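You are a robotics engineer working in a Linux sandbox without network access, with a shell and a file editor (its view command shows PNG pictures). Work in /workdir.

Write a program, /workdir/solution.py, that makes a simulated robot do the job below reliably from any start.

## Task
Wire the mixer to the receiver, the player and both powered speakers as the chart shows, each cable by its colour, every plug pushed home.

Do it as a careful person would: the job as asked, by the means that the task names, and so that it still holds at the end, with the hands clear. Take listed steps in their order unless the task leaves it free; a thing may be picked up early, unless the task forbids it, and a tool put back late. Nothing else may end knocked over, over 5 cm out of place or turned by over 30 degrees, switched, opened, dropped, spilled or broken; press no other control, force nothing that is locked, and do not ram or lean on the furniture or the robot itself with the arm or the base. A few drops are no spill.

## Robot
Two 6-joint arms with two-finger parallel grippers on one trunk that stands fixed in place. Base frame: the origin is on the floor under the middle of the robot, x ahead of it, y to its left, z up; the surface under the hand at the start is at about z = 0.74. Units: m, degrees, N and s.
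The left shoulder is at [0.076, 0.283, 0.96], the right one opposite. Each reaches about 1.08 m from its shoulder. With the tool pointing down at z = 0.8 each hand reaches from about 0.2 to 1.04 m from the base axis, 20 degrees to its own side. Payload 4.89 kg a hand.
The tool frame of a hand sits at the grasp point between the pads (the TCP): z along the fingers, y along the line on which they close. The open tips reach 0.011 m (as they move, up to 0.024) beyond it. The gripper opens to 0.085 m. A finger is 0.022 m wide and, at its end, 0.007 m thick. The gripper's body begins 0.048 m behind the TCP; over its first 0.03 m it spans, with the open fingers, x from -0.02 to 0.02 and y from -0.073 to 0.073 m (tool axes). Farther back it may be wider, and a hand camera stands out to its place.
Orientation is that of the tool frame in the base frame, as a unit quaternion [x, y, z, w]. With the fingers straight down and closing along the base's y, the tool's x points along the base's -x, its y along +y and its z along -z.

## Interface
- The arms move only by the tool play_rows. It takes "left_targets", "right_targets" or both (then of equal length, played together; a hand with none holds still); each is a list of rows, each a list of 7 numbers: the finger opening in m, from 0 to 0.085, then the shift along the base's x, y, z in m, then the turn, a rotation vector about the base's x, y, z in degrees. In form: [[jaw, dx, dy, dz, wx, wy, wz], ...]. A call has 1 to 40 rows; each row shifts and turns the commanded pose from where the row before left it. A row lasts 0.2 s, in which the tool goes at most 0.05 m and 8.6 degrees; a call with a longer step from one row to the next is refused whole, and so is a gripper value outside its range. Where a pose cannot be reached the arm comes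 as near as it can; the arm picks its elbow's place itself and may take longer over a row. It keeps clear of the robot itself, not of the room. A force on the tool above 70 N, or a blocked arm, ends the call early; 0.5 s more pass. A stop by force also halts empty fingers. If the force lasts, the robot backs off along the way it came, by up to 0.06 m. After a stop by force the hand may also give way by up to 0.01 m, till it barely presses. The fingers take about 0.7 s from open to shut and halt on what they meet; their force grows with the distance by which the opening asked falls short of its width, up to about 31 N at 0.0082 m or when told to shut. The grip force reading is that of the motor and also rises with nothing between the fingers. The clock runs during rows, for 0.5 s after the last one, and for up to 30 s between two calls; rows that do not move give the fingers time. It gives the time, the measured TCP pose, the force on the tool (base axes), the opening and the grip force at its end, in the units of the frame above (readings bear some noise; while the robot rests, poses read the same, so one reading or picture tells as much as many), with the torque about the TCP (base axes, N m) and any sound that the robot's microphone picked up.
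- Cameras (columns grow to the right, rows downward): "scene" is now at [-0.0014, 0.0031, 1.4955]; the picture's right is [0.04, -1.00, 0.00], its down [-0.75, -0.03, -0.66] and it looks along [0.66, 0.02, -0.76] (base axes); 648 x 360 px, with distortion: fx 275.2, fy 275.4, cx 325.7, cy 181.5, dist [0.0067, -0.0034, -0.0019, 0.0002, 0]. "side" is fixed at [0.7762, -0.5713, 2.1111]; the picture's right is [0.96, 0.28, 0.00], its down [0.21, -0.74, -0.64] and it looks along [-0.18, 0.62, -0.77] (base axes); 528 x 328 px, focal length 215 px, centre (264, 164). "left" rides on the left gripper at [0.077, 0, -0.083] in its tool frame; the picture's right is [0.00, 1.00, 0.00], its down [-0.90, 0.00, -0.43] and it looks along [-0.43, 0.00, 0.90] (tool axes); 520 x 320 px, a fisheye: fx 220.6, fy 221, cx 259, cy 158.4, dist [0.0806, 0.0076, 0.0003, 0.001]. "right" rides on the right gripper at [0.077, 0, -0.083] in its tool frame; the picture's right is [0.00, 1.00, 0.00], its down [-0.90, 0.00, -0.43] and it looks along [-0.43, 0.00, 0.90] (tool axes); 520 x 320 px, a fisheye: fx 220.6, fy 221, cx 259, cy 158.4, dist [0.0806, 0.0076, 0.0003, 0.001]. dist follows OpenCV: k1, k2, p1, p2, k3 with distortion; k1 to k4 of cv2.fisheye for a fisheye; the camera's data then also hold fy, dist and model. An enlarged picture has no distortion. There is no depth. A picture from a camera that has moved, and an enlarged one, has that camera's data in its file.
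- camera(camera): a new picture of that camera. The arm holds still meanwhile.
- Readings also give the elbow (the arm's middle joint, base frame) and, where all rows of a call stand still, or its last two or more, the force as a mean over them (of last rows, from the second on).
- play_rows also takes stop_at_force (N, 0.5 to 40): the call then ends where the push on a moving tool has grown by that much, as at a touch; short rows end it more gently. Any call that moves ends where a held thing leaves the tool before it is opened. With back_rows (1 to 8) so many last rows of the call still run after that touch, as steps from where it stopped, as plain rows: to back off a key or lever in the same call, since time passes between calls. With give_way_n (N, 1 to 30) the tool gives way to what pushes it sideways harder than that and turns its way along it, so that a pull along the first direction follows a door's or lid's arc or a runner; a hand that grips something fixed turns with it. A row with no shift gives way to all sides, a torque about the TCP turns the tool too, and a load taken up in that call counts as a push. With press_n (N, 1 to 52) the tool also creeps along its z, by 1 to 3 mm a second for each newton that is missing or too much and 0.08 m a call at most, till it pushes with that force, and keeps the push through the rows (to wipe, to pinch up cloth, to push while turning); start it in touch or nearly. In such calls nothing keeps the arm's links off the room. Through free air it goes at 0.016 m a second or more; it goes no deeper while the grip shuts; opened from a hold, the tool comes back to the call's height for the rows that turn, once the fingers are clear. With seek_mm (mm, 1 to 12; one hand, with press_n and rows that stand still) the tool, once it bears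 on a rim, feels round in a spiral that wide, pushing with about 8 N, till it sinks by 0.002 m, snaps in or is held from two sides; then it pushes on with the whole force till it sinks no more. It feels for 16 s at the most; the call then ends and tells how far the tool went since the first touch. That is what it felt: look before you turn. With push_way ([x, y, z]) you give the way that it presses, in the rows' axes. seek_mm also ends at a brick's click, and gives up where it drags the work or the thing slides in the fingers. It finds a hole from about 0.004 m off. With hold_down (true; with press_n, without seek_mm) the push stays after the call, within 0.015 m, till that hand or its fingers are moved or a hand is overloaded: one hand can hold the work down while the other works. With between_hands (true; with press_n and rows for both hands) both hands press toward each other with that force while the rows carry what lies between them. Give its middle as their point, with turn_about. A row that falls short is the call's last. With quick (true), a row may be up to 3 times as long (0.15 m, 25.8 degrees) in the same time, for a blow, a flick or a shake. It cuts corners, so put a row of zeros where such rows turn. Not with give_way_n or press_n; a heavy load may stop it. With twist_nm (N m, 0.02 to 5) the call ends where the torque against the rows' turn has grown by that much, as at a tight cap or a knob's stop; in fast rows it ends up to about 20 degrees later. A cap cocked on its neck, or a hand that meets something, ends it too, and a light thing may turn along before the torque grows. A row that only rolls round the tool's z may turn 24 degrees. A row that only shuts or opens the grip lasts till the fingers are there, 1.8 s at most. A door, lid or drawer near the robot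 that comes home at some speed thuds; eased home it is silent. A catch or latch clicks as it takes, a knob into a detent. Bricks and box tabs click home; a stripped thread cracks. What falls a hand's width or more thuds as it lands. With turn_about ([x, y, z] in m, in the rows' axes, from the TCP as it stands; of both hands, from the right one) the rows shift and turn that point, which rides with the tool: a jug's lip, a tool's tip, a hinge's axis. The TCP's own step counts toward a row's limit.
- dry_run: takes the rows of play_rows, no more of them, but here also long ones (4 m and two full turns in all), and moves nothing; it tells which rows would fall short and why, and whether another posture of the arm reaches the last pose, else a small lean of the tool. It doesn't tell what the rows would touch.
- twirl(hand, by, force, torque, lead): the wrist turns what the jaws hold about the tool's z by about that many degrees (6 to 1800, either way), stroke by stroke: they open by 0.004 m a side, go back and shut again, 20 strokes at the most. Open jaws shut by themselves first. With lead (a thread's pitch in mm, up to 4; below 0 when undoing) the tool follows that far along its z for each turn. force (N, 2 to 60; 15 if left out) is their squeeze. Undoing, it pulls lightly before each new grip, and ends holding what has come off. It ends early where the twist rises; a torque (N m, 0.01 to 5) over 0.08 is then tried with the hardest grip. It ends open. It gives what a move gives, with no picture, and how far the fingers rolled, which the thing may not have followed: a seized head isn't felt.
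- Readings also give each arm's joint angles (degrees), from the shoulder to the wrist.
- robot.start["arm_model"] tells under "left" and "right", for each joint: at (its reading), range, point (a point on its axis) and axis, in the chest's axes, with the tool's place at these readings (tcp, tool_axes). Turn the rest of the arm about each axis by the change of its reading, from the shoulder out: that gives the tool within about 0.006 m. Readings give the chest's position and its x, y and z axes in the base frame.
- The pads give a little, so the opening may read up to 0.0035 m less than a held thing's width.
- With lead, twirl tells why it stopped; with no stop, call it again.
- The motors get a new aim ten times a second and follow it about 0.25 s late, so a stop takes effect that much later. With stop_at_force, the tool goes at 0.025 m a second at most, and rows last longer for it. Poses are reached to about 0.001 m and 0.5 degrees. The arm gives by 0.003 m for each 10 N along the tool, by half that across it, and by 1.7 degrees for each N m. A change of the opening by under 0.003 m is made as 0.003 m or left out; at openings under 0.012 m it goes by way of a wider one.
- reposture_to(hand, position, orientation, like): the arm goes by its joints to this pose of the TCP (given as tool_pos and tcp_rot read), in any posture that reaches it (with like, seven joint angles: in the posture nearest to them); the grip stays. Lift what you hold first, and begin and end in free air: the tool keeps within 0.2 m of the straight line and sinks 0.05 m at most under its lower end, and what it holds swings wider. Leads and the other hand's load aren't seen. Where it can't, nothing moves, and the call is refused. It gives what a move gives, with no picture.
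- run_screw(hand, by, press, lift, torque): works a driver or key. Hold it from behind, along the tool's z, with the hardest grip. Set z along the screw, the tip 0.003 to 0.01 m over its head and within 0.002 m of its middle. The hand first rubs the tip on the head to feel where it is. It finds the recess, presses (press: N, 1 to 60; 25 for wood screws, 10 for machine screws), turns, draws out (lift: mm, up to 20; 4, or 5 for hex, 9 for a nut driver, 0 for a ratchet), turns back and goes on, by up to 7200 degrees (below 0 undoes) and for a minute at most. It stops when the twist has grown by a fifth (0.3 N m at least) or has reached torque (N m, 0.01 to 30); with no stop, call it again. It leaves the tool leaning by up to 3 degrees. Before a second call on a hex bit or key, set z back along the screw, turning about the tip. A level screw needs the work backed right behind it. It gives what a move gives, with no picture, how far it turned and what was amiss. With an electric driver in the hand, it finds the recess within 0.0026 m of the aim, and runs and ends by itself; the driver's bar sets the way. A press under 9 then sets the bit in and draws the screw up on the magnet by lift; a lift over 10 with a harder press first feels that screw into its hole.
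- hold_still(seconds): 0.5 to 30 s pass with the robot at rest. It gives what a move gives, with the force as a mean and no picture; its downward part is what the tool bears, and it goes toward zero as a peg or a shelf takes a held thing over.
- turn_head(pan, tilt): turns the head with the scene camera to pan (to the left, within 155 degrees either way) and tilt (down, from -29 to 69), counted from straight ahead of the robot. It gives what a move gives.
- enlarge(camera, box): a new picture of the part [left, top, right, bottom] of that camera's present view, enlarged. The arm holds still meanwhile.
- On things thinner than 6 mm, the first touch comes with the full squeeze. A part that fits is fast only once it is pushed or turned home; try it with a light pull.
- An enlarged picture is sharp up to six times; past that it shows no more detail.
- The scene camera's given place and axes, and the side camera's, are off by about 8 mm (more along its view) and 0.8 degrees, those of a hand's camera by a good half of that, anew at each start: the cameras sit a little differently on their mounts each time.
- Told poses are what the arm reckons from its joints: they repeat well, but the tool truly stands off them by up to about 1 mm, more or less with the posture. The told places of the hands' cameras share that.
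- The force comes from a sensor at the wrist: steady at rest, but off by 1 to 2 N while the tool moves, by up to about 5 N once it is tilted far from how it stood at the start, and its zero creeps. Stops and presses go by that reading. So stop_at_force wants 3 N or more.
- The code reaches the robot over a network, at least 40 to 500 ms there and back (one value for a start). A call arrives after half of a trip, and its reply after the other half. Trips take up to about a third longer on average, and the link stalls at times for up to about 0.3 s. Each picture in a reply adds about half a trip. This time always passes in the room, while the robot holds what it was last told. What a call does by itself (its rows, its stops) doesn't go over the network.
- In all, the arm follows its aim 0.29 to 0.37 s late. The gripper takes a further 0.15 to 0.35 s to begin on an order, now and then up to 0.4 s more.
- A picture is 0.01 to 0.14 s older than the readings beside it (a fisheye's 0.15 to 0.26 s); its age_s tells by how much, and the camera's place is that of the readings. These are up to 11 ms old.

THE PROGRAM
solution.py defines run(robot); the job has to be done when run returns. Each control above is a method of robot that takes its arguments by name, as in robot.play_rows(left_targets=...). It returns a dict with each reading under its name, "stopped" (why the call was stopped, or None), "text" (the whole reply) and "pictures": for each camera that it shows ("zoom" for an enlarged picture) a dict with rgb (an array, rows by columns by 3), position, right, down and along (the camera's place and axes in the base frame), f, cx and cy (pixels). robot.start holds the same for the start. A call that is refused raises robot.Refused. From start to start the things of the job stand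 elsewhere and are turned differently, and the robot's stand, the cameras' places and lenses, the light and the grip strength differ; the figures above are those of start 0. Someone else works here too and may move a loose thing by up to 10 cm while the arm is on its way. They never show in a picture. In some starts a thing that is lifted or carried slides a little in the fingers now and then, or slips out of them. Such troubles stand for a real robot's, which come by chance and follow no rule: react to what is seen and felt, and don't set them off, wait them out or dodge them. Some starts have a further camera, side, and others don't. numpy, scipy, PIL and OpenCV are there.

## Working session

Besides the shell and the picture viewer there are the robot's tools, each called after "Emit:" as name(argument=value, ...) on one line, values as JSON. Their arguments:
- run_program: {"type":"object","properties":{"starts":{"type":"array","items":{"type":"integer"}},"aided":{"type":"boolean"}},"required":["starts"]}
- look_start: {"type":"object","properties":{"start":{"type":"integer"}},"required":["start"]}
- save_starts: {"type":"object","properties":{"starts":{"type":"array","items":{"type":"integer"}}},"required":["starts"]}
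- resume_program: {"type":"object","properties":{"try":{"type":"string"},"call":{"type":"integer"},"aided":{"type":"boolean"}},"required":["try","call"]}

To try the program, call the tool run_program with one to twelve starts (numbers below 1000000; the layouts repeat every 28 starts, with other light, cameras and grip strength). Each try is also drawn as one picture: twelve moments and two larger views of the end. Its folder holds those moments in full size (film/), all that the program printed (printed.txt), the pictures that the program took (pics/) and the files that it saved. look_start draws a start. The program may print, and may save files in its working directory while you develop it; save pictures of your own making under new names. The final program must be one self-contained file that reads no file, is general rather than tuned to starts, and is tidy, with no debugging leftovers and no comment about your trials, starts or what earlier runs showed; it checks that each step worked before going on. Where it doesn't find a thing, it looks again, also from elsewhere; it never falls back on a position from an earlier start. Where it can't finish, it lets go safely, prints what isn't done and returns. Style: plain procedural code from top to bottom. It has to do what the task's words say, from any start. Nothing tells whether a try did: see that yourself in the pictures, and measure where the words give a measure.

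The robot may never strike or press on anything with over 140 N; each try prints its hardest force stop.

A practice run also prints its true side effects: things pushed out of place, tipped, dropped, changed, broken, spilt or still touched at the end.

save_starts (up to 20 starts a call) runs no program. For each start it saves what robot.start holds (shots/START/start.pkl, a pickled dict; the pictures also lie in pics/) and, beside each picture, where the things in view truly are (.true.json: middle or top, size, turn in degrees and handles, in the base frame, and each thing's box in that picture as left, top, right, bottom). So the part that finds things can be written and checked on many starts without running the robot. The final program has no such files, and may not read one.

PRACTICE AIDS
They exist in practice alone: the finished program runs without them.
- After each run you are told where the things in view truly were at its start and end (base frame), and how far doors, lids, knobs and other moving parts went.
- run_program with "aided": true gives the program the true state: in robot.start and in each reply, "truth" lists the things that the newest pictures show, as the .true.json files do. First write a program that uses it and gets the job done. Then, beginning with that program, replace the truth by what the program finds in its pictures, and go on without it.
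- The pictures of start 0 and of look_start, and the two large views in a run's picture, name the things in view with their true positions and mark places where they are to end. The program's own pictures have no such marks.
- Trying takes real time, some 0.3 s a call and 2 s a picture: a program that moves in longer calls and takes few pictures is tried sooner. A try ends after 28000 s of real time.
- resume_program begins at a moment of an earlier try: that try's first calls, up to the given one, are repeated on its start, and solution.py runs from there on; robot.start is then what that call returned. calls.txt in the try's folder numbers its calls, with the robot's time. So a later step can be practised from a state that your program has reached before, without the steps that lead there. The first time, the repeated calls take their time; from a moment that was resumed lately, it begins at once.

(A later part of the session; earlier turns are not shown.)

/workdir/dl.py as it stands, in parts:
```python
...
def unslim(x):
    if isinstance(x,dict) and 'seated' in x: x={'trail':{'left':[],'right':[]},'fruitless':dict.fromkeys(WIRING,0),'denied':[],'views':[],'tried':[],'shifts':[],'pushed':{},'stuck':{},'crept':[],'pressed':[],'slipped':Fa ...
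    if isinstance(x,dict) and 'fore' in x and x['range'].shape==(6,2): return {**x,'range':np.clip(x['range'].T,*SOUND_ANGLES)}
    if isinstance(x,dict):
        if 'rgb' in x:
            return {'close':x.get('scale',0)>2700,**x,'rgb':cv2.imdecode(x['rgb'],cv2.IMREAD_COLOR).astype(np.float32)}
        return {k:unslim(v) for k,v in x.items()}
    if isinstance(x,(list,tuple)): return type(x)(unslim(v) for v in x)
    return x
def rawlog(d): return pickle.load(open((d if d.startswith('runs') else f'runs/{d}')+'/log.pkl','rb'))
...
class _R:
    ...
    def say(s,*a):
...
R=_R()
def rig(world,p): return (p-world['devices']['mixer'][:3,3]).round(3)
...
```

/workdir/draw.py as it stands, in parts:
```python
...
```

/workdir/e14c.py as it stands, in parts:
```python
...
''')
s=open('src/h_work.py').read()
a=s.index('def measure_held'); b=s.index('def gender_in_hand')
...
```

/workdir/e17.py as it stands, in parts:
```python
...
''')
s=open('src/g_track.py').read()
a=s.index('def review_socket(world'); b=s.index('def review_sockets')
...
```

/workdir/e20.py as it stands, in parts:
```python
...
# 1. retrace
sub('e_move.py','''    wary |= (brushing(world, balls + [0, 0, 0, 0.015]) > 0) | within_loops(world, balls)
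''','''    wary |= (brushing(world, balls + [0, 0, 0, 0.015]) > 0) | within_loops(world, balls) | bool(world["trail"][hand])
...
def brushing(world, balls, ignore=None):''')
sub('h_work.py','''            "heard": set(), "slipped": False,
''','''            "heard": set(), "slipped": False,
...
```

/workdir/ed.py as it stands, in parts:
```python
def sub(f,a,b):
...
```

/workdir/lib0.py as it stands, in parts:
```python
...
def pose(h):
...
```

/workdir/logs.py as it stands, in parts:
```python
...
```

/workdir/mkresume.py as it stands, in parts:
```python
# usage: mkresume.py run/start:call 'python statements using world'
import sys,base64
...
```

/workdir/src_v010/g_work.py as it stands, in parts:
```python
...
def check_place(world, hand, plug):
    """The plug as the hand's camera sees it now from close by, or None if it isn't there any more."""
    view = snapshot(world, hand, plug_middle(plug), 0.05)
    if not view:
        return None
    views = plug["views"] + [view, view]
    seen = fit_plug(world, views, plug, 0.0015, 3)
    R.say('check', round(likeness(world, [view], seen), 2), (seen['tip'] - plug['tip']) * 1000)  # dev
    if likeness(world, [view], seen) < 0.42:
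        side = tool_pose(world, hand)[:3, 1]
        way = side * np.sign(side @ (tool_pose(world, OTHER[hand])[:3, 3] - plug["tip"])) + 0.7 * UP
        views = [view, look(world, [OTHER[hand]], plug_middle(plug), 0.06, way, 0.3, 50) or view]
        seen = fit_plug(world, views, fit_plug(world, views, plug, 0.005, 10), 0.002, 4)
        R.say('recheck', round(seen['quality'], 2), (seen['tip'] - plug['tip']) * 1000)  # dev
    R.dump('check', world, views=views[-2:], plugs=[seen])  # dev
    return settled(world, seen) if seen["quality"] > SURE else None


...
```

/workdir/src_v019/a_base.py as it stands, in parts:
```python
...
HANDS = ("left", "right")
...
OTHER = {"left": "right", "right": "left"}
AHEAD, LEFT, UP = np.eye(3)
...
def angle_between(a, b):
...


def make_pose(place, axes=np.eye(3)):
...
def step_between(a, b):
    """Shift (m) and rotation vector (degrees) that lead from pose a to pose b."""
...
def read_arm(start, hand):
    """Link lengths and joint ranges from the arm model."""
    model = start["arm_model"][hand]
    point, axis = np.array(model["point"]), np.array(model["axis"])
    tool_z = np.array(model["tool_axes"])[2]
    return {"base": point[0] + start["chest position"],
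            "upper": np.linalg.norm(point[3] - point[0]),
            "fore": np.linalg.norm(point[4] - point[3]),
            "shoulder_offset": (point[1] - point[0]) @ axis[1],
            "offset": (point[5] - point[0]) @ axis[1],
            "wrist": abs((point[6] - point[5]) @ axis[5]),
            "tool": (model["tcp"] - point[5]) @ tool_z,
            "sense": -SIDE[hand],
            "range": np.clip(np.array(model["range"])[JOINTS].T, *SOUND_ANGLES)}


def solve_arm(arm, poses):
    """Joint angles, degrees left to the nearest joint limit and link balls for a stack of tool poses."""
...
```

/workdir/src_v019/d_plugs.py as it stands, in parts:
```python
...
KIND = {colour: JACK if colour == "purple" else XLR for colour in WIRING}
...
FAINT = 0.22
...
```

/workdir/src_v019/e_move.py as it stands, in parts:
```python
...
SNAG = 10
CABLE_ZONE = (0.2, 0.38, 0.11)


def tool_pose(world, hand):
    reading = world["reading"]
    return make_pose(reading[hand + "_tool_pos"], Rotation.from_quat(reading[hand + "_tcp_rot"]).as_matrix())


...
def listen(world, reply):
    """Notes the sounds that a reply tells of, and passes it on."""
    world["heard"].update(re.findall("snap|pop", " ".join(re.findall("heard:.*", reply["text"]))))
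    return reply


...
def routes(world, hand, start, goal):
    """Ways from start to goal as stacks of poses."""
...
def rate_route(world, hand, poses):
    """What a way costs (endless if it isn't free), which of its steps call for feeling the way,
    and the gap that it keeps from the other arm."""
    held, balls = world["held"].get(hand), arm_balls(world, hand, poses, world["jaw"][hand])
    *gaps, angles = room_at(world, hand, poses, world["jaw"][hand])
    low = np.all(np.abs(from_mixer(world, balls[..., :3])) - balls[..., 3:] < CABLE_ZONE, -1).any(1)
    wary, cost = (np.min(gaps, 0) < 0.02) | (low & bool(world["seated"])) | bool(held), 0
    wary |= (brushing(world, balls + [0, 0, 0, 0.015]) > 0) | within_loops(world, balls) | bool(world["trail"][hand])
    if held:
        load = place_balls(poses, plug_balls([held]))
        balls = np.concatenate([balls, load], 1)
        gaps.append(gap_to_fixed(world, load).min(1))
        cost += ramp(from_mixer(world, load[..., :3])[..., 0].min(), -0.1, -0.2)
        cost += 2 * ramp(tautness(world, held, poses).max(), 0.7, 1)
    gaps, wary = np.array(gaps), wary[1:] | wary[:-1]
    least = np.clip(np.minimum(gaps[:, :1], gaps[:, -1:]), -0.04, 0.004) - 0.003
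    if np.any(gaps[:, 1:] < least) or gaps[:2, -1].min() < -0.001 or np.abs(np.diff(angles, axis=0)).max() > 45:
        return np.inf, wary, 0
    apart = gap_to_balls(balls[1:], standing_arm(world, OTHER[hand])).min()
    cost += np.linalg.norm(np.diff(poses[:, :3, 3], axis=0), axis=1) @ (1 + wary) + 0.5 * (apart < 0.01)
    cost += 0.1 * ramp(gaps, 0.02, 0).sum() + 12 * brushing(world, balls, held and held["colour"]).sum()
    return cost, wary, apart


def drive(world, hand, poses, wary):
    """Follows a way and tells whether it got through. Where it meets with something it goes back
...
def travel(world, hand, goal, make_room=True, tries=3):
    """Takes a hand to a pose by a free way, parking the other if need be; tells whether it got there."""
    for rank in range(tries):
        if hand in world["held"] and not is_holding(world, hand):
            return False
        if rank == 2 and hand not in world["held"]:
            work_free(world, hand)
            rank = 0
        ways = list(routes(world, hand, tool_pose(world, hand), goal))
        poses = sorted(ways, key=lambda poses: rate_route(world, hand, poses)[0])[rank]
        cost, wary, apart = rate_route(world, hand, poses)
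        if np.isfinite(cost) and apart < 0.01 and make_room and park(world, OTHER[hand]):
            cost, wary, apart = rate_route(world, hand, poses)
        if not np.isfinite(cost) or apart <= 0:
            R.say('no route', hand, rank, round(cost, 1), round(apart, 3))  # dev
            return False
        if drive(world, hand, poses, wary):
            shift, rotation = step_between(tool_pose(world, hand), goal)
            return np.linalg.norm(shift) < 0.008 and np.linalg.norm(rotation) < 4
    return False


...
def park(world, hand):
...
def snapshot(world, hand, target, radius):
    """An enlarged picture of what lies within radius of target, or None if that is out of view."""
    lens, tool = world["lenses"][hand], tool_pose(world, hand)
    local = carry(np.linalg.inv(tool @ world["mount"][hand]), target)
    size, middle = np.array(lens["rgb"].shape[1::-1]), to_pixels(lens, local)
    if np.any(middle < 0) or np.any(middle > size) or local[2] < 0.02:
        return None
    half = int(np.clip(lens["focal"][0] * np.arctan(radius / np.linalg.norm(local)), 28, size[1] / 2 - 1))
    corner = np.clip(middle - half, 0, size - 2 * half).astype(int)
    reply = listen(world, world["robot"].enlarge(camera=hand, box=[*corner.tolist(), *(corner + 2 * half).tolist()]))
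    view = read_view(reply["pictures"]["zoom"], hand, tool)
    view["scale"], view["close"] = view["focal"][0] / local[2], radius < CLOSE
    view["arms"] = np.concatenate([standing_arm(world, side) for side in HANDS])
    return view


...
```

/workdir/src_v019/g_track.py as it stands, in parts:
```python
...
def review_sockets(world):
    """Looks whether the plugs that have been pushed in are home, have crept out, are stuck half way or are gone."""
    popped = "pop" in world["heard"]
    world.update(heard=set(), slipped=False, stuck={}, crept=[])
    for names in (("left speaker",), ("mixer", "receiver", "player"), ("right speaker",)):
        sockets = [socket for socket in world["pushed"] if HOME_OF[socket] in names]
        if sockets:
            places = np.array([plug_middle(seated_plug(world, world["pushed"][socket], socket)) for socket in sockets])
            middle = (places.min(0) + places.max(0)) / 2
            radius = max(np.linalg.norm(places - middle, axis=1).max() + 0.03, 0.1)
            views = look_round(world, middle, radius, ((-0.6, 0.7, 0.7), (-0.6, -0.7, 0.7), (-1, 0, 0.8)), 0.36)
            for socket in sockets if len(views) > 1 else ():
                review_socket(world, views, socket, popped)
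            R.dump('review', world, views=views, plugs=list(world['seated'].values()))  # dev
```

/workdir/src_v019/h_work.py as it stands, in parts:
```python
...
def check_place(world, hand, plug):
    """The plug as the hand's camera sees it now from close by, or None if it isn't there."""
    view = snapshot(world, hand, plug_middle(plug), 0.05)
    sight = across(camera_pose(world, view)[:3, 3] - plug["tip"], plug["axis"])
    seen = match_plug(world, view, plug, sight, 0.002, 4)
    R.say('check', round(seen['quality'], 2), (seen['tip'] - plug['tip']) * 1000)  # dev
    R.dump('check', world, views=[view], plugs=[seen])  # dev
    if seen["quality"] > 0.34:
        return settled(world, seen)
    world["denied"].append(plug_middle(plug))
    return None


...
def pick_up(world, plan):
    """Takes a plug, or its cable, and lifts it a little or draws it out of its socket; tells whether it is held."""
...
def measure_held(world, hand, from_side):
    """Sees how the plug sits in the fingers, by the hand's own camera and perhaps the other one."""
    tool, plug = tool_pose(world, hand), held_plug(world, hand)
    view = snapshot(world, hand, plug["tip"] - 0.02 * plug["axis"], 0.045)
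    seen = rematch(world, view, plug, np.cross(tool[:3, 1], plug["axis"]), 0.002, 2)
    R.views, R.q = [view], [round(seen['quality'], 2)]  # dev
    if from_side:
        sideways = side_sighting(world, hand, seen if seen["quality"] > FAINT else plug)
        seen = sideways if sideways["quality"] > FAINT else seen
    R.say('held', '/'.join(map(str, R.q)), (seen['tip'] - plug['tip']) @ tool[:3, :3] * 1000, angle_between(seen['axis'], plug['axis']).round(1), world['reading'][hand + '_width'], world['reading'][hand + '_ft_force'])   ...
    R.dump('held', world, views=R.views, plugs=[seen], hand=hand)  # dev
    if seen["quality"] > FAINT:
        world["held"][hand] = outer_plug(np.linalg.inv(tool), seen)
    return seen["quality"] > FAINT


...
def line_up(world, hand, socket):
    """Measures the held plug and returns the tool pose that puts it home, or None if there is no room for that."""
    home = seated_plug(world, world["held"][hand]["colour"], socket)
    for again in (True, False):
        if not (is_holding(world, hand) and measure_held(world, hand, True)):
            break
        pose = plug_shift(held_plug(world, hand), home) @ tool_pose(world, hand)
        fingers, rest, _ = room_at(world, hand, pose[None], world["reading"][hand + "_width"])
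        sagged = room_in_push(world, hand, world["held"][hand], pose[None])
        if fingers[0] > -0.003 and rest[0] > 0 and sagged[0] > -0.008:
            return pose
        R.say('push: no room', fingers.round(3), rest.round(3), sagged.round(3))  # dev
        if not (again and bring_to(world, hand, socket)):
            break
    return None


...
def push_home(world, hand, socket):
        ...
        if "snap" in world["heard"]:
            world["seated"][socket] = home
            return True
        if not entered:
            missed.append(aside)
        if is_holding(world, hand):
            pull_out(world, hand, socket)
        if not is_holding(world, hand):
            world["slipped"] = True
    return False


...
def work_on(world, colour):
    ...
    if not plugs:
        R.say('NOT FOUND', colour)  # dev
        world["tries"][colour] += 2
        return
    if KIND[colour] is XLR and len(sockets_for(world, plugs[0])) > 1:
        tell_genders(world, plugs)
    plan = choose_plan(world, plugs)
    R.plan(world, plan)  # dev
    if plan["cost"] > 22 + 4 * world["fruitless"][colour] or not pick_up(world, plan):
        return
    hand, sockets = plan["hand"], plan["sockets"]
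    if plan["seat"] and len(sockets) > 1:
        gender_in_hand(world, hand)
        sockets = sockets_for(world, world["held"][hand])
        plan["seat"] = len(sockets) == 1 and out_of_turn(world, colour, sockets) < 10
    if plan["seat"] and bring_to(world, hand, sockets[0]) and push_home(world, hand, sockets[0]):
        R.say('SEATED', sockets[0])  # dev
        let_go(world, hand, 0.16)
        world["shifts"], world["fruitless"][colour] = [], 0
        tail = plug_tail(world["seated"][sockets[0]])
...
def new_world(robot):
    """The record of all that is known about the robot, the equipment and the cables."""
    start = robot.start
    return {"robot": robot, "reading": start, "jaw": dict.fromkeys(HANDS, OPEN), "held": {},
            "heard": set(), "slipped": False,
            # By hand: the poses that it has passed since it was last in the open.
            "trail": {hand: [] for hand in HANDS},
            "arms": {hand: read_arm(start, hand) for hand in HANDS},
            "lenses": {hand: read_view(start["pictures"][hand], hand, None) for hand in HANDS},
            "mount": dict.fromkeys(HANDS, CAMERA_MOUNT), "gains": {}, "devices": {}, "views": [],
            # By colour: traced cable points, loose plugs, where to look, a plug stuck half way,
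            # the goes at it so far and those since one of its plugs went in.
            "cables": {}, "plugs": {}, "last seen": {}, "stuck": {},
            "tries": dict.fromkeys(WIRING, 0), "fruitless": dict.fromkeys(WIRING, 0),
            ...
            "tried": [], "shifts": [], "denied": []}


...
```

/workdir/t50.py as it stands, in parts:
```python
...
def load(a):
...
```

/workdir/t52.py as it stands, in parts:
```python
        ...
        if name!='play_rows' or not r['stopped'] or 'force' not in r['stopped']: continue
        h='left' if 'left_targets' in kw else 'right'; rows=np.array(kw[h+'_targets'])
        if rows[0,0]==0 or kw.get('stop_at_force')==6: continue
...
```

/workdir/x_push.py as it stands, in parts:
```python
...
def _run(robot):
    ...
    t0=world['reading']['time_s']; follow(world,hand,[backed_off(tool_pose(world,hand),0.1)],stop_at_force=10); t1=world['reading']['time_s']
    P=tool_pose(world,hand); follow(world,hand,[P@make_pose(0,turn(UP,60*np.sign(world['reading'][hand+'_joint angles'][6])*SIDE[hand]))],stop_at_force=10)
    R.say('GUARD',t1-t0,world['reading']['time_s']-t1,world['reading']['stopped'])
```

View /workdir/runs/019_start84/film.png

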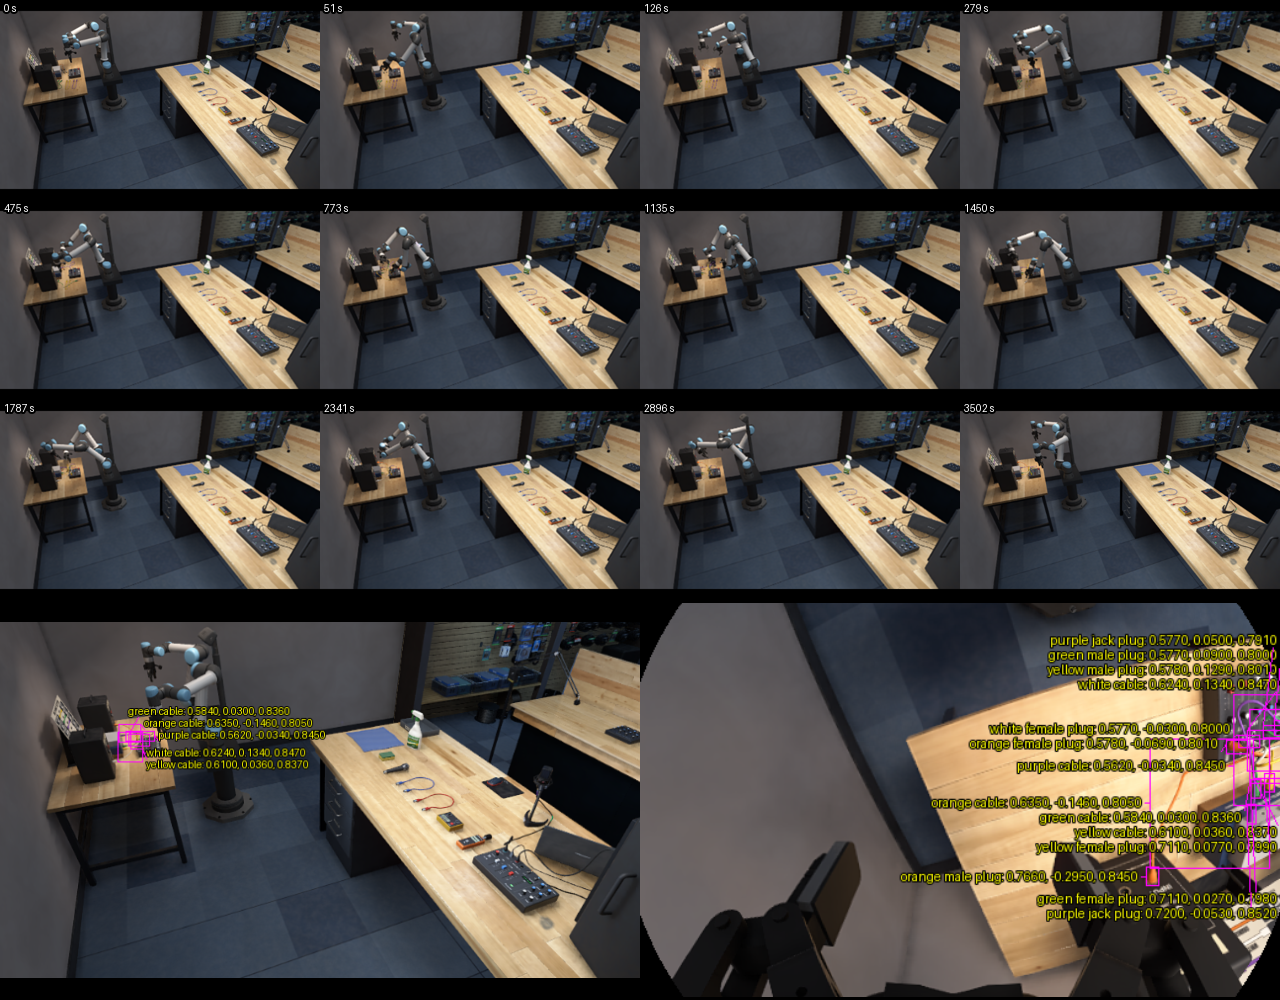

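```bash
cd /workdir && cat > t57.py <<'EOF'
# close check quality against truth
exec(open('dl.py').read()); np.set_printoptions(precision=3,suppress=True,linewidth=220)
for d in sorted(sum([glob.glob('runs/%s_*'%p) for p in sys.argv[1:]],[])):
    truth=[]
    for n,kw,r in rawlog(d):
        if r and r.get('truth'): truth=r['truth']
        if n=='dump' and kw['tag']=='check':
            p=kw['plugs'][0]; w=kw['world']
            if p['quality']>0.36: continue
            old=min(w['plugs'].get(p['colour']) or [p],key=lambda q:np.linalg.norm(q['tip']-p['tip']))
            c=p['tip']-KIND[p['colour']]['length']/2*p['axis']; c0=old['tip']-KIND[p['colour']]['length']/2*old['axis']
            T=[np.array(x['centre']) for x in truth if 'plug' in x['name'] and p['colour'] in x['name']]
            e=lambda c:round(1000*min([np.linalg.norm(t-c) for t in T],default=-.001),1)
            print(d[5:],kw['call'],p['colour'],'chk %.2f survey %.2f'%(p['quality'],old['quality']),'moved %.1f mm %.0f deg'%(1000*np.linalg.norm(c-c0),angle_between(p['axis'],old['axis'])),'err new',e(c),'old',e(c0),rig(w,c))
EOF
python3 t57.py 013 016 018 019 | cut -c1-170
```

```text
013_start26 435 white chk 0.36 survey 0.54 moved 0.5 mm 1 deg err new 0.5 old 0.9 [ 0.022 -0.203 -0.039]
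013_start41 349 green chk 0.35 survey 0.35 moved 0.0 mm 0 deg err new 2.6 old 2.6 [ 0.129 -0.003  0.011]
013_start46 77 purple chk 0.33 survey 0.60 moved 1.5 mm 1 deg err new 1.5 old 1.7 [-0.008  0.159 -0.04 ]
016_start42 109 purple chk 0.09 survey 0.42 moved 6.2 mm 8 deg err new 114.2 old 118.3 [ 0.058  0.111 -0.037]
018_start77 610 green chk 0.35 survey 0.35 moved 0.0 mm 0 deg err new 3.1 old 3.1 [ 0.13  -0.005  0.011]
019_start84 497 white chk 0.29 survey 0.29 moved 0.0 mm 0 deg err new -1.0 old -1.0 [0.179 0.317 0.051]
019_start91 220 green chk 0.30 survey 0.49 moved 1.5 mm 0 deg err new -1.0 old -1.0 [ 0.171  0.137 -0.039]
019_start91 280 green chk 0.31 survey 0.58 moved 1.2 mm 0 deg err new -1.0 old -1.0 [ 0.171  0.137 -0.039]
019_start91 498 orange chk 0.25 survey 0.41 moved 1.6 mm 2 deg err new -1.0 old -1.0 [ 0.211 -0.193 -0.037]
019_start91 735 green chk 0.35 survey 0.53 moved 1.0 mm 1 deg err new -1.0 old -1.0 [ 0.19   0.129 -0.04 ]
019_start94 363 white chk 0.28 survey 0.28 moved 0.0 mm 0 deg err new -1.0 old -1.0 [ 0.001 -0.059  0.01 ]
```

```bash
cd /workdir && python3 tr.py 019/85 019/86 019/88 019/90 019/92 019/94 019/87 019/93 019/95 019/89| grep -E "==|thud|LEFT-TOOL|not held|PRESS|touch|no room|not there|not reached|REACH|nr|NO PLAN|NOT FOUND" | cut -c1-300; grep -E "^\[(4[0-9][0-9]|50[0-5]) " runs/019_start84/trace.txt | grep -v review.[A-Z] | cut -c1-250 | head -50
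```

```text
== 019_start85 2162s All ten plugs are home. s 
248 GO yellow MIC1 L 5.5 46 [.117 .199 -.04] [.5 -.9 .] h.43/.56:6° pushed 22 [-2.6 .1 2.4] snap thud s 
298 GO white OUTL R 12.3 46 [-.091 -.182 -.04] [.2 1. .] aside [4. -8. .] pushed 22 [1.1 7. 10.8] h.45/.39:13° aside [24. 16. .] pushed 26 [1.5 7.1 7.6] rocked [1.4 8.7 5.] h.39/.42:31° aside [24. 16. .] pushed 30 [1.4 4.9 6.6] rocked [3.2 6.4 5.] touch@326 laid [.002 -.055 -.009] [-. -. -1.] True s
444 GO orange OUTR R 8.3 36 [.122 -.231 -.04] [. 1. .] nr pick: no travel s 
531 GO white PRESS+OUTL R 5.0 56 [-.003 -.061 -.013] [-.1 -.1 -1.] LEFT-TOOL@537 rocked [-.7 1.3 -9.7] doubt LINE 3 .35 .1
== 019_start86 1865s All ten plugs are home. s s 
178 ASIDE yellow MIC1 L 14.1 -134 [.068 .151 -.037] [-.1 1. .1] touch@181 LEFT-TOOL@183 pick: not held .0 s f:m 
199 ASIDE yellow OUTA L 14.4 -134 [.052 .142 -.04] [-.1 1. .] touch@202 LEFT-TOOL@205 pick: not held .0 s f:m 
== 019_start88 1890s All ten plugs are home. s 
57 DRAG orange R 16.6 60 [.099 -.043 -.038] [.4 .9 .1] touch@60 laid [.062 -.281 -.034] [.76 .64 .09] True s s 
107 DRAG purple LINEOUT L 12.6 90 [-.119 .135 -.048] [-1. .1 -.2] laid [-.123 .225 -.044] [-.92 .34 -.19] True touch@117 s 
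153 GO green OUTB L 9.5 56 [.139 .116 -.04] [. -1. .] pushed 22 [-6.6 1.4 -1.5] snap thud s 
281 GO white OUTL R 12.3 46 [-.033 -.161 -.041] [.5 .9 -.1] touch@285 pick: not reached s f:m 
299 ASIDE white OUTL R 13.0 46 [-.033 -.16 -.04] [.4 .9 -.1] touch@303 pick: not reached s f:m 
316 DRAG white OUTL R 10.1 60 [-.034 -.159 -.04] [.4 .9 .] touch@319 laid [-.104 -.213 -.038] [.18 .98 .] True s f:f 
366 GO white leftINPUT L 7.5 46 [-.028 -.218 -.042] [-.7 -.7 -.1] touch@374 touch@376 snap s f:N f:m 
== 019_start90 2348s All ten plugs are home. s 
121 DRAG purple LINEOUT L 23.7 60 [-.065 .199 -.075] [-.5 .2 -.9] LEFT-TOOL@127 laid [-.066 .172 .047] [-.73 -.34 -.59] False s 
260 DRAG green MIC2 L 9.1 60 [.232 .125 -.04] [.9 .4 .] touch@264 pick: not reached s 
276 DRAG green MIC2 L 13.2 60 [.224 .136 -.04] [.8 .6 .] touch@278 pick: not reached s 
== 019_start92 2023s All ten plugs are home. s s 
136 GO green OUTB+MIC2 R 9.4 56 [.157 .124 -.04] [.9 -.3 .] h.38:0° f:m h.38:0° touch@149 touch@151 touch@153 bring failed 7.7 True REACH@162 REACH@163 REACH@164 REACH@165 REACH@166 REACH@167 aside [16. -12. .] snap s 
233 GO yellow MIC1 L 10.8 66 [.139 .147 -.04] [.9 .3 .] thud LEFT-TOOL@240 bring failed 2.3 False bring failed 3.4 False bring failed 14.3 False laid [.049 .141 .186] [.7 .59 -.4] False s s f:N f:f 
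286 GO yellow MIC1 R 13.1 66 [.118 .277 -.037] [.6 .8 .1] nr nr nr nr nr nr h.51:1° aside [. 4. .] snap s 
== 019_start94 1548s All ten plugs are home. s s 
360 GO white PRESS+OUTL R 2.2 36 [-.002 -.062 -.013] [-.1 -.1 -1.] chk.28 pick: not there doubt OUT L .33 .8
== 019_start87 2043s All ten plugs are home. s s 
== 019_start93 1836s All ten plugs are home. s s 
118 GO green OUTB R 6.2 66 [.121 .116 -.04] [.3 -.9 .] h.4/.29/.31:1° pushed 22 [-9.8 1.5 -1.5] snap nr nr nr nr nr nr nr REACH@144 REACH@145 s 
227 GO yellow OUTA L 6.4 56 [.033 .263 -.04] [-.3 1. .] pushed 22 [-15.3 3.9 1.8] push: no room [.004] [-.001] [.01] bring failed inf True bring failed inf True bring failed inf True laid [.121 .288 -.038] [.77 .64 .] True s 
310 GO white leftINPUT L 9.1 56 [-.017 -.24 -.04] [-.8 -.7 .] h.41/.42:6° push: no room [-.008] [-.008] [-.032] bring failed inf True bring failed inf True bring failed inf True laid [.126 .22 -.038] [.94 .34 .] True s 
362 GO orange OUTR R 8.3 66 [.1 -.156 -.04] [-.3 .9 .] REACH@372 REACH@373 REACH@374 REACH@375 h.51/0/.53:1° aside [4. -8. .] snap s s 
== 019_start95 1819s All ten plugs are home. s s 
138 GO green OUTB L 5.9 66 [-.074 .236 -.04] [-1. -.2 .] touch@145 h.39/.31/.31:18° push: no room [.006] [-.017] [-.004] snap s 
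353 GO orange OUTR R 5.6 46 [.084 -.184 -.04] [-.2 1. .] touch@361 snap s 
== 019_start89 1676s All ten plugs are home. s s 
270 GO white OUTL R 6.0 56 [-.053 -.228 -.04] [-.4 .9 .] REACH@281 REACH@282 aside [-4. 12. .] snap s 
395 GO orange rightINPUT L 4.2 46 [.164 -.185 -.036] [.7 .7 .1] snap doubt OUT L .36 .1 REACH@434 REACH@435 REACH@436 doubt right INPUT .32 .0
[404 1518s] survey [ 0.023  0.18  -0.032] 4 {'white': [0.61], 'orange': [0.55, 0.43]}
[404 1518s] direct 6.0
[404 1518s] GO white leftINPUT L 6.0 46 [ 0.049  0.264 -0.04 ] [0.5 0.9 0. ] [ 0.41  0.57 -0.71] 0.025
[407 1535s] check 0.46 [ 1.017 -0.55   0.178]
[408 1539s] reached [-0.163 -0.029  0.433] [-1.2, 0.3, -0.3]
[409 1541s] shut 0.0172 26.9 [-1.1, 0.3, -0.1]
[411 1543s]      ! stopped in row 14 (left hand): the force on the tool changed by as much as was asked; the commanded pose now lies on the row's line, as far along as the tool got
[413 1552s]      ! stopped in row 6 (left hand): the force on the tool changed by as much as was asked; the commanded pose now lies on the row's line, as far along as the tool got
[415 1564s] brought left INPUT 1.8 [ 0.74 -0.54 -0.4 ]
[419 1568s] held 0.38/0.41 [  8.764  -0.599 -10.77 ] 26.2 0.0172 [-1.1, -5.2, 2.9]
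[420 1568s]      ! left hand out of reach, approached as far as the arm can: row 3 (row 3: joint 6 at its end (1 is at the shoulder); short by 0.003 m and 4.0 degrees)
[421 1570s]      ! left hand out of reach, approached as far as the arm can: row 3 (row 3: joint 6 at its end (1 is at the shoulder); short by 0.0 m and 0.0 degrees) | the left tool went since the first touch: [0.0064, -0.0007, -0.0015]
[421 1592s] pushed 22 [-7.5  0.5 -0.8] 12.0 [-20.7, 1.7, 5.2]
[422 1592s]      ! left hand out of reach, approached as far as the arm can: row 1 (row 1: joint 6 at its end (1 is at the shoulder); short by 0.004 m and 6.0 degrees)
[422 1593s] rocked [-7.5  0.5 -0.8] [-20.5, 1.6, 5.3]
[423 1593s]      ! left hand out of reach, approached as far as the arm can: row 4 (row 4: joint 6 at its end (1 is at the shoulder); short by 0.006 m and 1.0 degrees)
[429 1603s] held 0.35/0.27/0.52 [1.646 0.165 2.056] 7.6 0.0 [-9.7, 9.5, 8.4]
[430 1603s]      ! left hand out of reach, approached as far as the arm can: row 1 (row 1: joint 6 at its end (1 is at the shoulder); short by 0.005 m and 7.0 degrees)
[431 1605s]      ! the left tool went since the first touch: [0.0029, 0.0024, 0.0018] | stopped in row 3 (left hand): the held thing left the tool
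[431 1607s] pushed 26 [-12.2   3.8   3.4] 20.0 [0.8, -0.7, 4.9]
[431 1607s] laid [0.202 0.328 0.059] [0.94 0.31 0.16] False
[433 1608s]      ! left hand out of reach, approached as far as the arm can: row 1 (row 1: joint 6 at its end (1 is at the shoulder); short by 0.013 m and 1.0 degrees)
[441 1633s] doubt left INPUT 0.29 5.8
[448 1644s] review left INPUT 0.31 8.2
[455 1659s] doubt LINE 3 0.36 0.3
[465 1687s] doubt OUT B 0.32 0.4
[471 1715s] doubt MIC 2 0.29 1.5
[479 1749s] doubt OUT L 0.29 1.9
[494 1797s] survey [-0.005 -0.06   0.016] 4 {}
[494 1797s] direct 2.8
[494 1797s] GO white leftINPUT L 2.8 46 [0.206 0.32  0.05 ] [ 1.   0.  -0.1] [ 0.62  0.65 -0.43] 0.032
[497 1827s] check 0.29 [-2.325  2.285  4.259]
[497 1827s] pick: not there
```

```bash
cd /workdir && cat > t58.py <<'EOF'
exec(open('dl.py').read()); np.set_printoptions(precision=1,suppress=True,linewidth=220)
first=True
for d in sorted(sum([glob.glob('runs/%s_*'%p) for p in sys.argv[1:]],[])):
    L=rawlog(d); arms=[kw['world']['arms'] for n,kw,r in L if n=='dump'][0]; k=0; last=-9
    if first: print(arms['left']['range'],arms['right']['range'],L[0][2]['arm_model']['left']['range']); first=False
    for n,kw,r in L:
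        if n in('dump','start'): continue
        k+=1
        if 'out of reach' in r['text']:
            h='left' if 'left_targets' in kw else 'right'; P=make_pose(r[h+'_tool_pos'],Rotation.from_quat(r[h+'_tcp_rot']).as_matrix()); a,s,_=solve_arm(arms[h],P[None])
            if k-last>1: print(d[5:],k,h[0],np.array(r[h+'_joint angles']),s,re.search(r'\(row \d+: ([^\n]*)',r['text'])[1][:130].replace('(1 is at the shoulder)',''))
            last=k
EOF
python3 t58.py 018 019 | cut -c1-250; grep -E "^\[(13[0-9]|14[0-9]) " runs/019_start93/trace.txt | cut -c1-150;  grep -E "^\[(28[6-9]|29[0-9]) " runs/019_start92/trace.txt | cut -c1-150
```

```text
[[-170.  -95.   16.  -66.   14. -175.]
 [ 170.  112.  160.  273.  170.  175.]] [[-170.  -95.   16.  -66.   14. -175.]
 [ 170.  112.  160.  273.  170.  175.]] [[-170.0, 170.0], [-95.0, 112.0], [0.0, 0.0], [2.0, 164.0], [-66.0, 273.0], [-170.0, 170.0], [-175.0, 175.0]]
018_start71 390 l [  70.6   50.7    0.   107.4  221.7  158.  -146. ] [12.] the arm would meet the robot's body; short by 0.014 m and 0.0 degrees)
018_start77 355 l [ 52.8  51.5   0.  116.  239.  126.7 -82.9] [33.9] the arm would meet the robot's body; short by 0.005 m and 2.0 degrees)
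019_start84 330 l [  58.7   48.4    0.   116.3  216.8  127.5 -105.2] [42.5] the arm would meet the robot's body; short by 0.008 m and 6.0 degrees)
019_start84 420 l [ -25.6   37.7    0.   115.6  174.    33.3 -174.8] [0.4] joint 6 at its end ; short by 0.003 m and 4.0 degrees)
019_start84 430 l [ -24.8   37.     0.   113.3  168.6   35.2 -176.4] [-1.5] joint 6 at its end ; short by 0.005 m and 7.0 degrees)
019_start84 433 l [ -25.8   36.2    0.   113.9  169.1   34.2 -175.1] [-0.3] joint 6 at its end ; short by 0.013 m and 1.0 degrees)
019_start89 281 l [ 54.5  45.7   0.  131.9 242.3 139.6 -74.7] [28.1] the arm would meet the robot's body; short by 0.012 m and 0.0 degrees)
019_start89 434 l [ 57.2  19.4   0.  100.9 128.7 145.4  44.9] [24.5] the arm would meet the robot's body; short by 0.005 m and 3.0 degrees)
019_start92 162 l [ 64.5  42.4   0.  120.4 205.9 152.8  40.2] [17.2] the arm would meet the robot's body; short by 0.006 m and 6.0 degrees)
019_start93 144 r [  48.4   30.     0.   101.5  153.2  133.1 -150. ] [25.] the arm would meet the other arm; short by 0.019 m and 5.0 degrees)
019_start93 372 l [ 60.   47.2   0.  122.6 241.7 131.3 -60.9] [31.3] the arm would meet the robot's body; short by 0.019 m and 0.0 degrees)
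[131 502s] held 0.4/0.29/0.31 [ 0.652 -0.106  1.596] 1.6 0.018 [-1.0, -0.4, 1.9]
[133 505s]      ! the right tool went since the first touch: [0.0053, 0.0033, -0.001] | stopped in row 3 (right hand): it sank and bears again, or is 
[133 510s] pushed 22 [-9.8  1.5 -1.5] 0.9 [-3.4, 0.3, 2.1]
[134 510s]      ! heard: snap
[134 514s] rocked [ 1.6  1.1 -1.6] [-24.2, -5.0, 3.7]
[134 514s] SEATED OUT B
[143 541s] no route left 0 1.2 -0.059
[143 541s] no route right 0 0.9 -0.042
[143 541s] no route left 0 1.2 -0.059
[143 541s] no route right 0 0.8 -0.052
[143 541s] no route left 0 1.2 -0.059
[143 541s] no route right 0 0.9 -0.042
[143 541s] no route left 0 1.2 -0.059
[144 541s]      ! right hand out of reach, approached as far as the arm can: row 7 (row 7: the arm would meet the other arm; short by 0.019 m and 5.0 
[145 547s]      ! right hand out of reach, approached as far as the arm can: row 1 (row 1: the arm would meet the other arm; short by 0.007 m and 6.0 
[149 561s] survey [ 0.105  0.056 -0.012] 4 {'green': [0.47], 'yellow': [0.48, 0.45], 'white': [0.53, 0.39], 'orange': [0.55, 0.38]}
[149 561s] direct 6.1
[149 561s] GO green MIC2 L 6.1 56 [ 0.173  0.154 -0.038] [1.  0.1 0.1] [ 0.62  0.08 -0.78] 0.032
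[286 1099s] gender share 0.008
[286 1099s] face yellow [ 0.118  0.277 -0.037] True male
[286 1099s] direct 13.1
[286 1099s] GO yellow MIC1 R 13.1 66 [ 0.118  0.277 -0.037] [0.6 0.8 0.1] [ 0.2   0.45 -0.87] 0.032
[289 1117s] check 0.5 [0.008 0.255 0.037]
[290 1121s] reached [-0.055  0.326 -0.163] [0.8, 0.0, -0.9]
[291 1123s] shut 0.0172 23.2 [0.6, 0.4, -0.8]
[293 1139s] brought MIC 1 2.0 [ 0.59 -0.66 -0.46]
[294 1139s] no route left 0 1.5 -0.031
[294 1139s] no route left 0 2.5 -0.094
[294 1139s] no route left 0 inf 0
[294 1139s] no route left 0 3.7 -0.112
[294 1139s] no route left 0 3.0 -0.106
[294 1139s] no route left 0 inf 0
[294 1139s] held 0.51 [-0.118  0.24  -0.052] 1.2 0.0172 [0.2, 1.9, -0.7]
[294 1139s] aside [0. 4. 0.]
[296 1142s]      ! the right tool went since the first touch: [-0.0015, 0.0045, -0.0181] | heard: snap | stopped in row 3 (right hand): it sank and be
[296 1155s] pushed 22 [-1.1  0.4 -1.4] -0.9 [0.0, 1.7, 1.5]
[296 1155s] SEATED MIC 1
```

```bash
cd /workdir && sed -n '236,243p' runs/019_start92/calls.txt | cut -c1-260; ls runs/019_start92/pics | head -8; ls shots | tr '\n' ' '; grep -h thud runs/019_start8[58]/trace.txt | cut -c1-200
cat > e21.py <<'EOF'
from ed import sub
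import re
sub('h_work.py','if seen["quality"] > 0.34:','if seen["quality"] > FAINT:')
sub('h_work.py','''or not pick_up(world, plan):
        return
    hand, sockets''','''or not pick_up(world, plan):
        world["slipped"] |= "socket" in plugs[0]
        return
    hand, sockets''')
sub('h_work.py','''        if fingers[0] > -0.003 and rest[0] > 0 and sagged[0] > -0.008:
''','''        spare = solve_arm(world["arms"][hand], pose[None])[1]
        if fingers[0] > -0.003 and rest[0] > 0 and sagged[0] > -0.008 and (spare[0] > 6 or not again):
''')
s=open('src/e_move.py').read()
a=s.index('        ways = list(routes(world, hand, tool_pose(world, hand), goal))'); b=s.index('            shift, rotation = step_between(tool_pose(world, hand), goal)')
s=s[:a]+'''        ways = free_routes(world, hand, goal)[rank:]
        if ways and ways[0]["apart"] < 0.01 and make_room:
            park(world, OTHER[hand])
            ways = free_routes(world, hand, goal)[rank:]
        ways = [way for way in ways if way["apart"] > 0 and way["cost"] < ways[0]["cost"] + 1.5]
        if not ways:
            R.say('no route', hand, rank)  # dev
            return False
        if drive(world, hand, ways[0]["poses"], ways[0]["wary"]):
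'''+s[b:]
open('src/e_move.py','w').write(s)
sub('e_move.py','''    """What a way costs (endless if it isn't free), which of its steps call for feeling the way,
    and the gap that it keeps from the other arm."""''','''    """What a way costs, which of its steps call for feeling the way and the gap that it keeps
    from the other arm; None if it isn't free."""''')
sub('e_move.py','''        return np.inf, wary, 0
''','''        return None
''')
sub('e_move.py','''    return cost, wary, apart

''','''    return {"poses": poses, "cost": cost, "wary": wary, "apart": apart}


def free_routes(world, hand, goal):
    """The free ways from where the hand is to a pose, the cheapest first."""
    ways = [rate_route(world, hand, poses) for poses in routes(world, hand, tool_pose(world, hand), goal)]
    return sorted(filter(None, ways), key=lambda way: way["cost"])

''')
for f in ('src/g_track.py','src/h_work.py','dl.py','mkresume.py'):
    s=open(f).read(); open(f,'w').write(s.replace('"slipped"','"recheck"').replace("'slipped'","'recheck'").replace('slipped=False','recheck=False'))
sub('h_work.py','''            "heard": set(), "recheck": False,
            # By hand: the poses that it has passed since it was last in the open.
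            "trail": {hand: [] for hand in HANDS},
''','')
sub('h_work.py','''            # By colour: traced''','''            # By hand: the poses that it has passed since it was last in the open.
            "trail": {hand: [] for hand in HANDS},
            # The sounds since the sockets were last looked at, and whether a plug may hang half way in one.
            "heard": set(), "recheck": False,
            # By colour: traced''')
EOF
python3 e21.py; grep -n "rate_route\|slipped" src/*.py; sed -n '/^def travel(/,/^def park/p' src/e_move.py
```

```text
236 909.1 s enlarge
237 912.8 s play_rows
238 914.9 s play_rows
239 917.2 s play_rows
240 928.6 s play_rows
241 930.3 s play_rows
242 932.4 s play_rows
243 936.4 s play_rows
000_left.json
000_left.png
000_right.json
000_right.png
000_scene.json
000_scene.png
000_side.json
000_side.png
0 1 10 11 12 13 14 15 16 17 18 19 2 20 21 22 23 24 25 26 27 3 4 5 6 7 8 9 [264 995s]      ! heard: thud
[169 601s]      ! heard: thud
src/e_move.py:135:def rate_route(world, hand, poses):
src/e_move.py:161:    ways = [rate_route(world, hand, poses) for poses in routes(world, hand, tool_pose(world, hand), goal)]
def travel(world, hand, goal, make_room=True, tries=3):
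    """Takes a hand to a pose by a free way, parking the other if need be; tells whether it got there."""
    for rank in range(tries):
        if hand in world["held"] and not is_holding(world, hand):
            return False
        if rank == 2 and hand not in world["held"]:
            work_free(world, hand)
            rank = 0
        ways = free_routes(world, hand, goal)[rank:]
        if ways and ways[0]["apart"] < 0.01 and make_room:
            park(world, OTHER[hand])
            ways = free_routes(world, hand, goal)[rank:]
        ways = [way for way in ways if way["apart"] > 0 and way["cost"] < ways[0]["cost"] + 1.5]
        if not ways:
            R.say('no route', hand, rank)  # dev
            return False
        if drive(world, hand, ways[0]["poses"], ways[0]["wary"]):
            shift, rotation = step_between(tool_pose(world, hand), goal)
            return np.linalg.norm(shift) < 0.008 and np.linalg.norm(rotation) < 4
    return False


def travel_out(world, hand, goal, make_room):
    """Takes a hand to a pose in the open, where no cable can still hang on it; tells whether it got there."""
    arrived = travel(world, hand, goal, make_room)
    if arrived:
        world["trail"][hand] = []
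    return arrived


def park(world, hand):
```

```bash
cd /workdir && cat > e22.py <<'EOF'
from ed import sub
sub('e_move.py','''    """Notes the sounds that a reply tells of, and passes it on."""
    world["heard"].update(re.findall("snap|pop", " ".join(re.findall("heard:.*", reply["text"]))))
''','''    """Notes the sounds that a reply tells of, reports any mishap, and passes the reply on."""
    news = " ".join(re.findall("(?:heard:|stopped).*", reply["text"]))
    world["heard"].update(re.findall("snap|pop", " ".join(re.findall("heard:.*", reply["text"]))))
    for sign, mishap in MISHAPS.items():
        if sign in news:
            print(f"At about {world['reading']['time_s']:.0f} s {mishap}.")
''')
sub('e_move.py','''CABLE_ZONE = (0.2, 0.38, 0.11)
''','''CABLE_ZONE = (0.2, 0.38, 0.11)
MISHAPS = {"thud": "something fell", "pop": "a plug came out again", "left the tool": "something slipped from the grip"}
''')
EOF
python3 e22.py; python3 - <<'EOF'
import pickle,glob,re,collections
C=collections.Counter()
for f in glob.glob('/workdir/runs/01[89]_*/log.pkl'):
    for n,kw,r in pickle.load(open(f,'rb')):
        if r:
            for x in re.findall("(?:heard:|stopped).*", r["text"]): C[re.sub(r'[-\d.]+|left |right ','',x)[:120]]+=1
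for k,v in C.most_common(): print(v,k)
EOF
python3 t15.py 019/85:258:266 019/88:163:170 | cut -c1-170; cat shots/0/pics/*scene*.true.json | head -c 600; ls shots/0 shots/0/pics
```

```text
307 stopped in row  (hand): the force on the tool changed by as much as was asked; the commanded pose now lies on the row's 
247 stopped in row  (hand): it sank and bears again, or is held from two sides; the commanded pose is now the measured one
239 heard: snap
8 stopped in row  (hand): the held thing the tool; the commanded pose is now the measured one
7 heard: thud
3 heard: pop
2 stopped in row  (hand): the force on the tool passed its limit at  N (the readings are from after the stop); the command
019/85:258:266
259 left 5 0.0 [ -1.2   0.6 -15.1] [ 0.5 -5.9  0. ] [0.613, 0.1294, 0.8346] [-0.7, 0.0, 3.0] 0.0173 [21.7, 37.7, 0.0, 123.7, 207.3, 106.5, 14.5] 
260 left 3 0.0 [0. 0. 0.] [0. 0. 0.] [0.6075, 0.129, 0.8187] [-0.8, -0.6, 4.4] 0.0175 [23.0, 42.2, 0.0, 123.9, 214.9, 109.2, 14.8] stopped in row 3 (left hand): it sank a
261 left 19 0.0 [-0.5  0.3 -0.2] [-0.4 -0.7 -0.6] [0.608, 0.1295, 0.8131] [1.6, -0.5, 22.2] 0.0175 [22.8, 44.2, 0.0, 123.8, 218.5, 109.1, 14.9] 
262 left 3 0.027 [0. 0. 0.] [0. 0. 0.] [0.6081, 0.1295, 0.8131] [-0.3, 0.0, 3.2] 0.0275 [22.8, 44.1, 0.0, 123.8, 218.4, 109.1, 15.0] 
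263 left 5 0.027 [-127.7   -3.   100.3] [0. 0. 0.] [0.4802, 0.1263, 0.9047] [1.7, -0.7, 1.7] 0.0272 [31.6, 22.3, 0.0, 139.5, 208.7, 115.5, 21.2] 
264 left 24 0.027 [177.5 201.4 120.4] [-88.9  77.5 109.4] [0.6561, 0.3294, 1.0248] [-1.8, -0.2, 0.0] 0.0275 [-20.7, 12.3, 0.0, 101.6, 106.7, 48.2, 115.1] 
265 left 3 0.085 [0. 0. 0.] [0. 0. 0.] [0.6561, 0.3294, 1.0248] [-2.0, -0.4, -0.1] 0.0853 [-20.7, 12.3, 0.0, 101.6, 106.8, 48.2, 115.1] 
019/88:163:170
164 left 5 0.0 [10.7 -2.7 -1.4] [-0.1 -1.4 -0.9] [0.7749, 0.1367, 0.8107] [-2.1, 0.4, -1.2] 0.0172 [2.0, 51.4, 0.0, 102.9, 203.0, 59.0, -149.7] 
165 left 3 0.0 [0. 0. 0.] [0. 0. 0.] [0.7869, 0.1392, 0.8124] [-0.3, -0.1, -1.7] 0.0172 [1.5, 50.0, 0.0, 100.3, 193.8, 58.3, -152.2] stopped in row 3 (left hand): it sank
166 left 19 0.0 [ 0.1  1.1 -0.7] [ 0.6 -0.9 -1.4] [0.799, 0.1405, 0.8121] [-22.5, 2.4, 2.1] 0.0175 [0.9, 51.0, 0.0, 97.8, 191.3, 56.5, -154.0] 
167 left 3 0.027 [0. 0. 0.] [0. 0. 0.] [0.7989, 0.1405, 0.8121] [-0.9, -1.0, -1.1] 0.0268 [0.9, 50.9, 0.0, 97.9, 191.3, 56.5, -154.0] 
168 left 5 0.027 [-88.7  89.9 102.2] [0. 0. 0.] [0.7164, 0.2302, 0.9133] [-0.1, -0.8, -1.2] 0.0264 [-8.9, 30.0, 0.0, 116.9, 184.3, 50.2, -163.3] 
169 left 12 0.027 [ 57.2  67.3 135.4] [ 2.2 50.6 33. ] [0.7732, 0.2973, 1.0489] [-0.5, -0.5, -0.2] 0.0268 [-7.2, 26.4, 0.0, 73.9, 104.8, 71.6, -129.3] 
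170 left 3 0.085 [0. 0. 0.] [0. 0. 0.] [0.7732, 0.2973, 1.0489] [-0.7, -0.3, -0.1] 0.0852 [-7.2, 26.4, 0.0, 74.0, 104.8, 71.6, -129.3] 
{"time_s": 0.0, "things": [{"name": "white cable", "centre": [0.714, -0.254, 0.743], "corners": [[0.665, -0.124, 0.749], [0.723, -0.377, 0.743], [0.755, -0.37, 0.743], [0.706, -0.115, 0.749]], "top_z": 0.749, "box": [365, 164, 434, 181]}, {"name": "white female plug", "centre": [0.66, -0.1, 0.749], "size": [0.019, 0.019, 0.052], "yaw": -175.0, "tilt": 90, "foot_top_z": [0.74, 0.759], "box": [352, 178, 368, 184]}, {"name": "white male plug", "centre": [0.701, -0.092, 0.749], "size": [0.019, 0.019, 0.052], "yaw": 19.0, "tilt": 91, "foot_top_z": [0.739, 0.76], "box": [350, 171, 365, 176]}, {"nameshots/0:
pics
start.pkl

shots/0/pics:
000_left.json
000_left.png
000_left.true.json
000_right.json
000_right.png
000_right.true.json
000_scene.json
000_scene.png
000_scene.true.json
000_side.json
000_side.png
000_side.true.json
```

```bash
cd /workdir && python3 - <<'EOF'
exec(open('dl.py').read())
import json
tiles=[]
for d in sorted(glob.glob('runs/019_*'))+sorted(glob.glob('runs/018_*')):
    m=[kw['world']['devices']['mixer'][:3,3] for n,kw,r in rawlog(d) if n=='dump'][0]
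    G=m+np.array([0.36,0,0.22])+np.linspace(0.16,-0.16,130)[:,None,None]*UP+np.linspace(0.26,-0.26,210)[None,:,None]*LEFT
    j=json.load(open(d+'/pics/000_scene.json')); im=cv2.imread(d+'/pics/000_scene.png')
    v=G-np.array(j['position']); z=v@j['along']; px=np.stack([j['cx']+j['f']*(v@j['right'])/z,j['cy']+j['f']*(v@j['down'])/z],-1).astype(np.float32)
    tiles.append(cv2.remap(im,px,None,cv2.INTER_CUBIC))
cv2.imwrite('v/charts.png',np.vstack([np.hstack(tiles[k:k+6]) for k in range(0,24,6)]))
EOF
```

```text
(no output)
```

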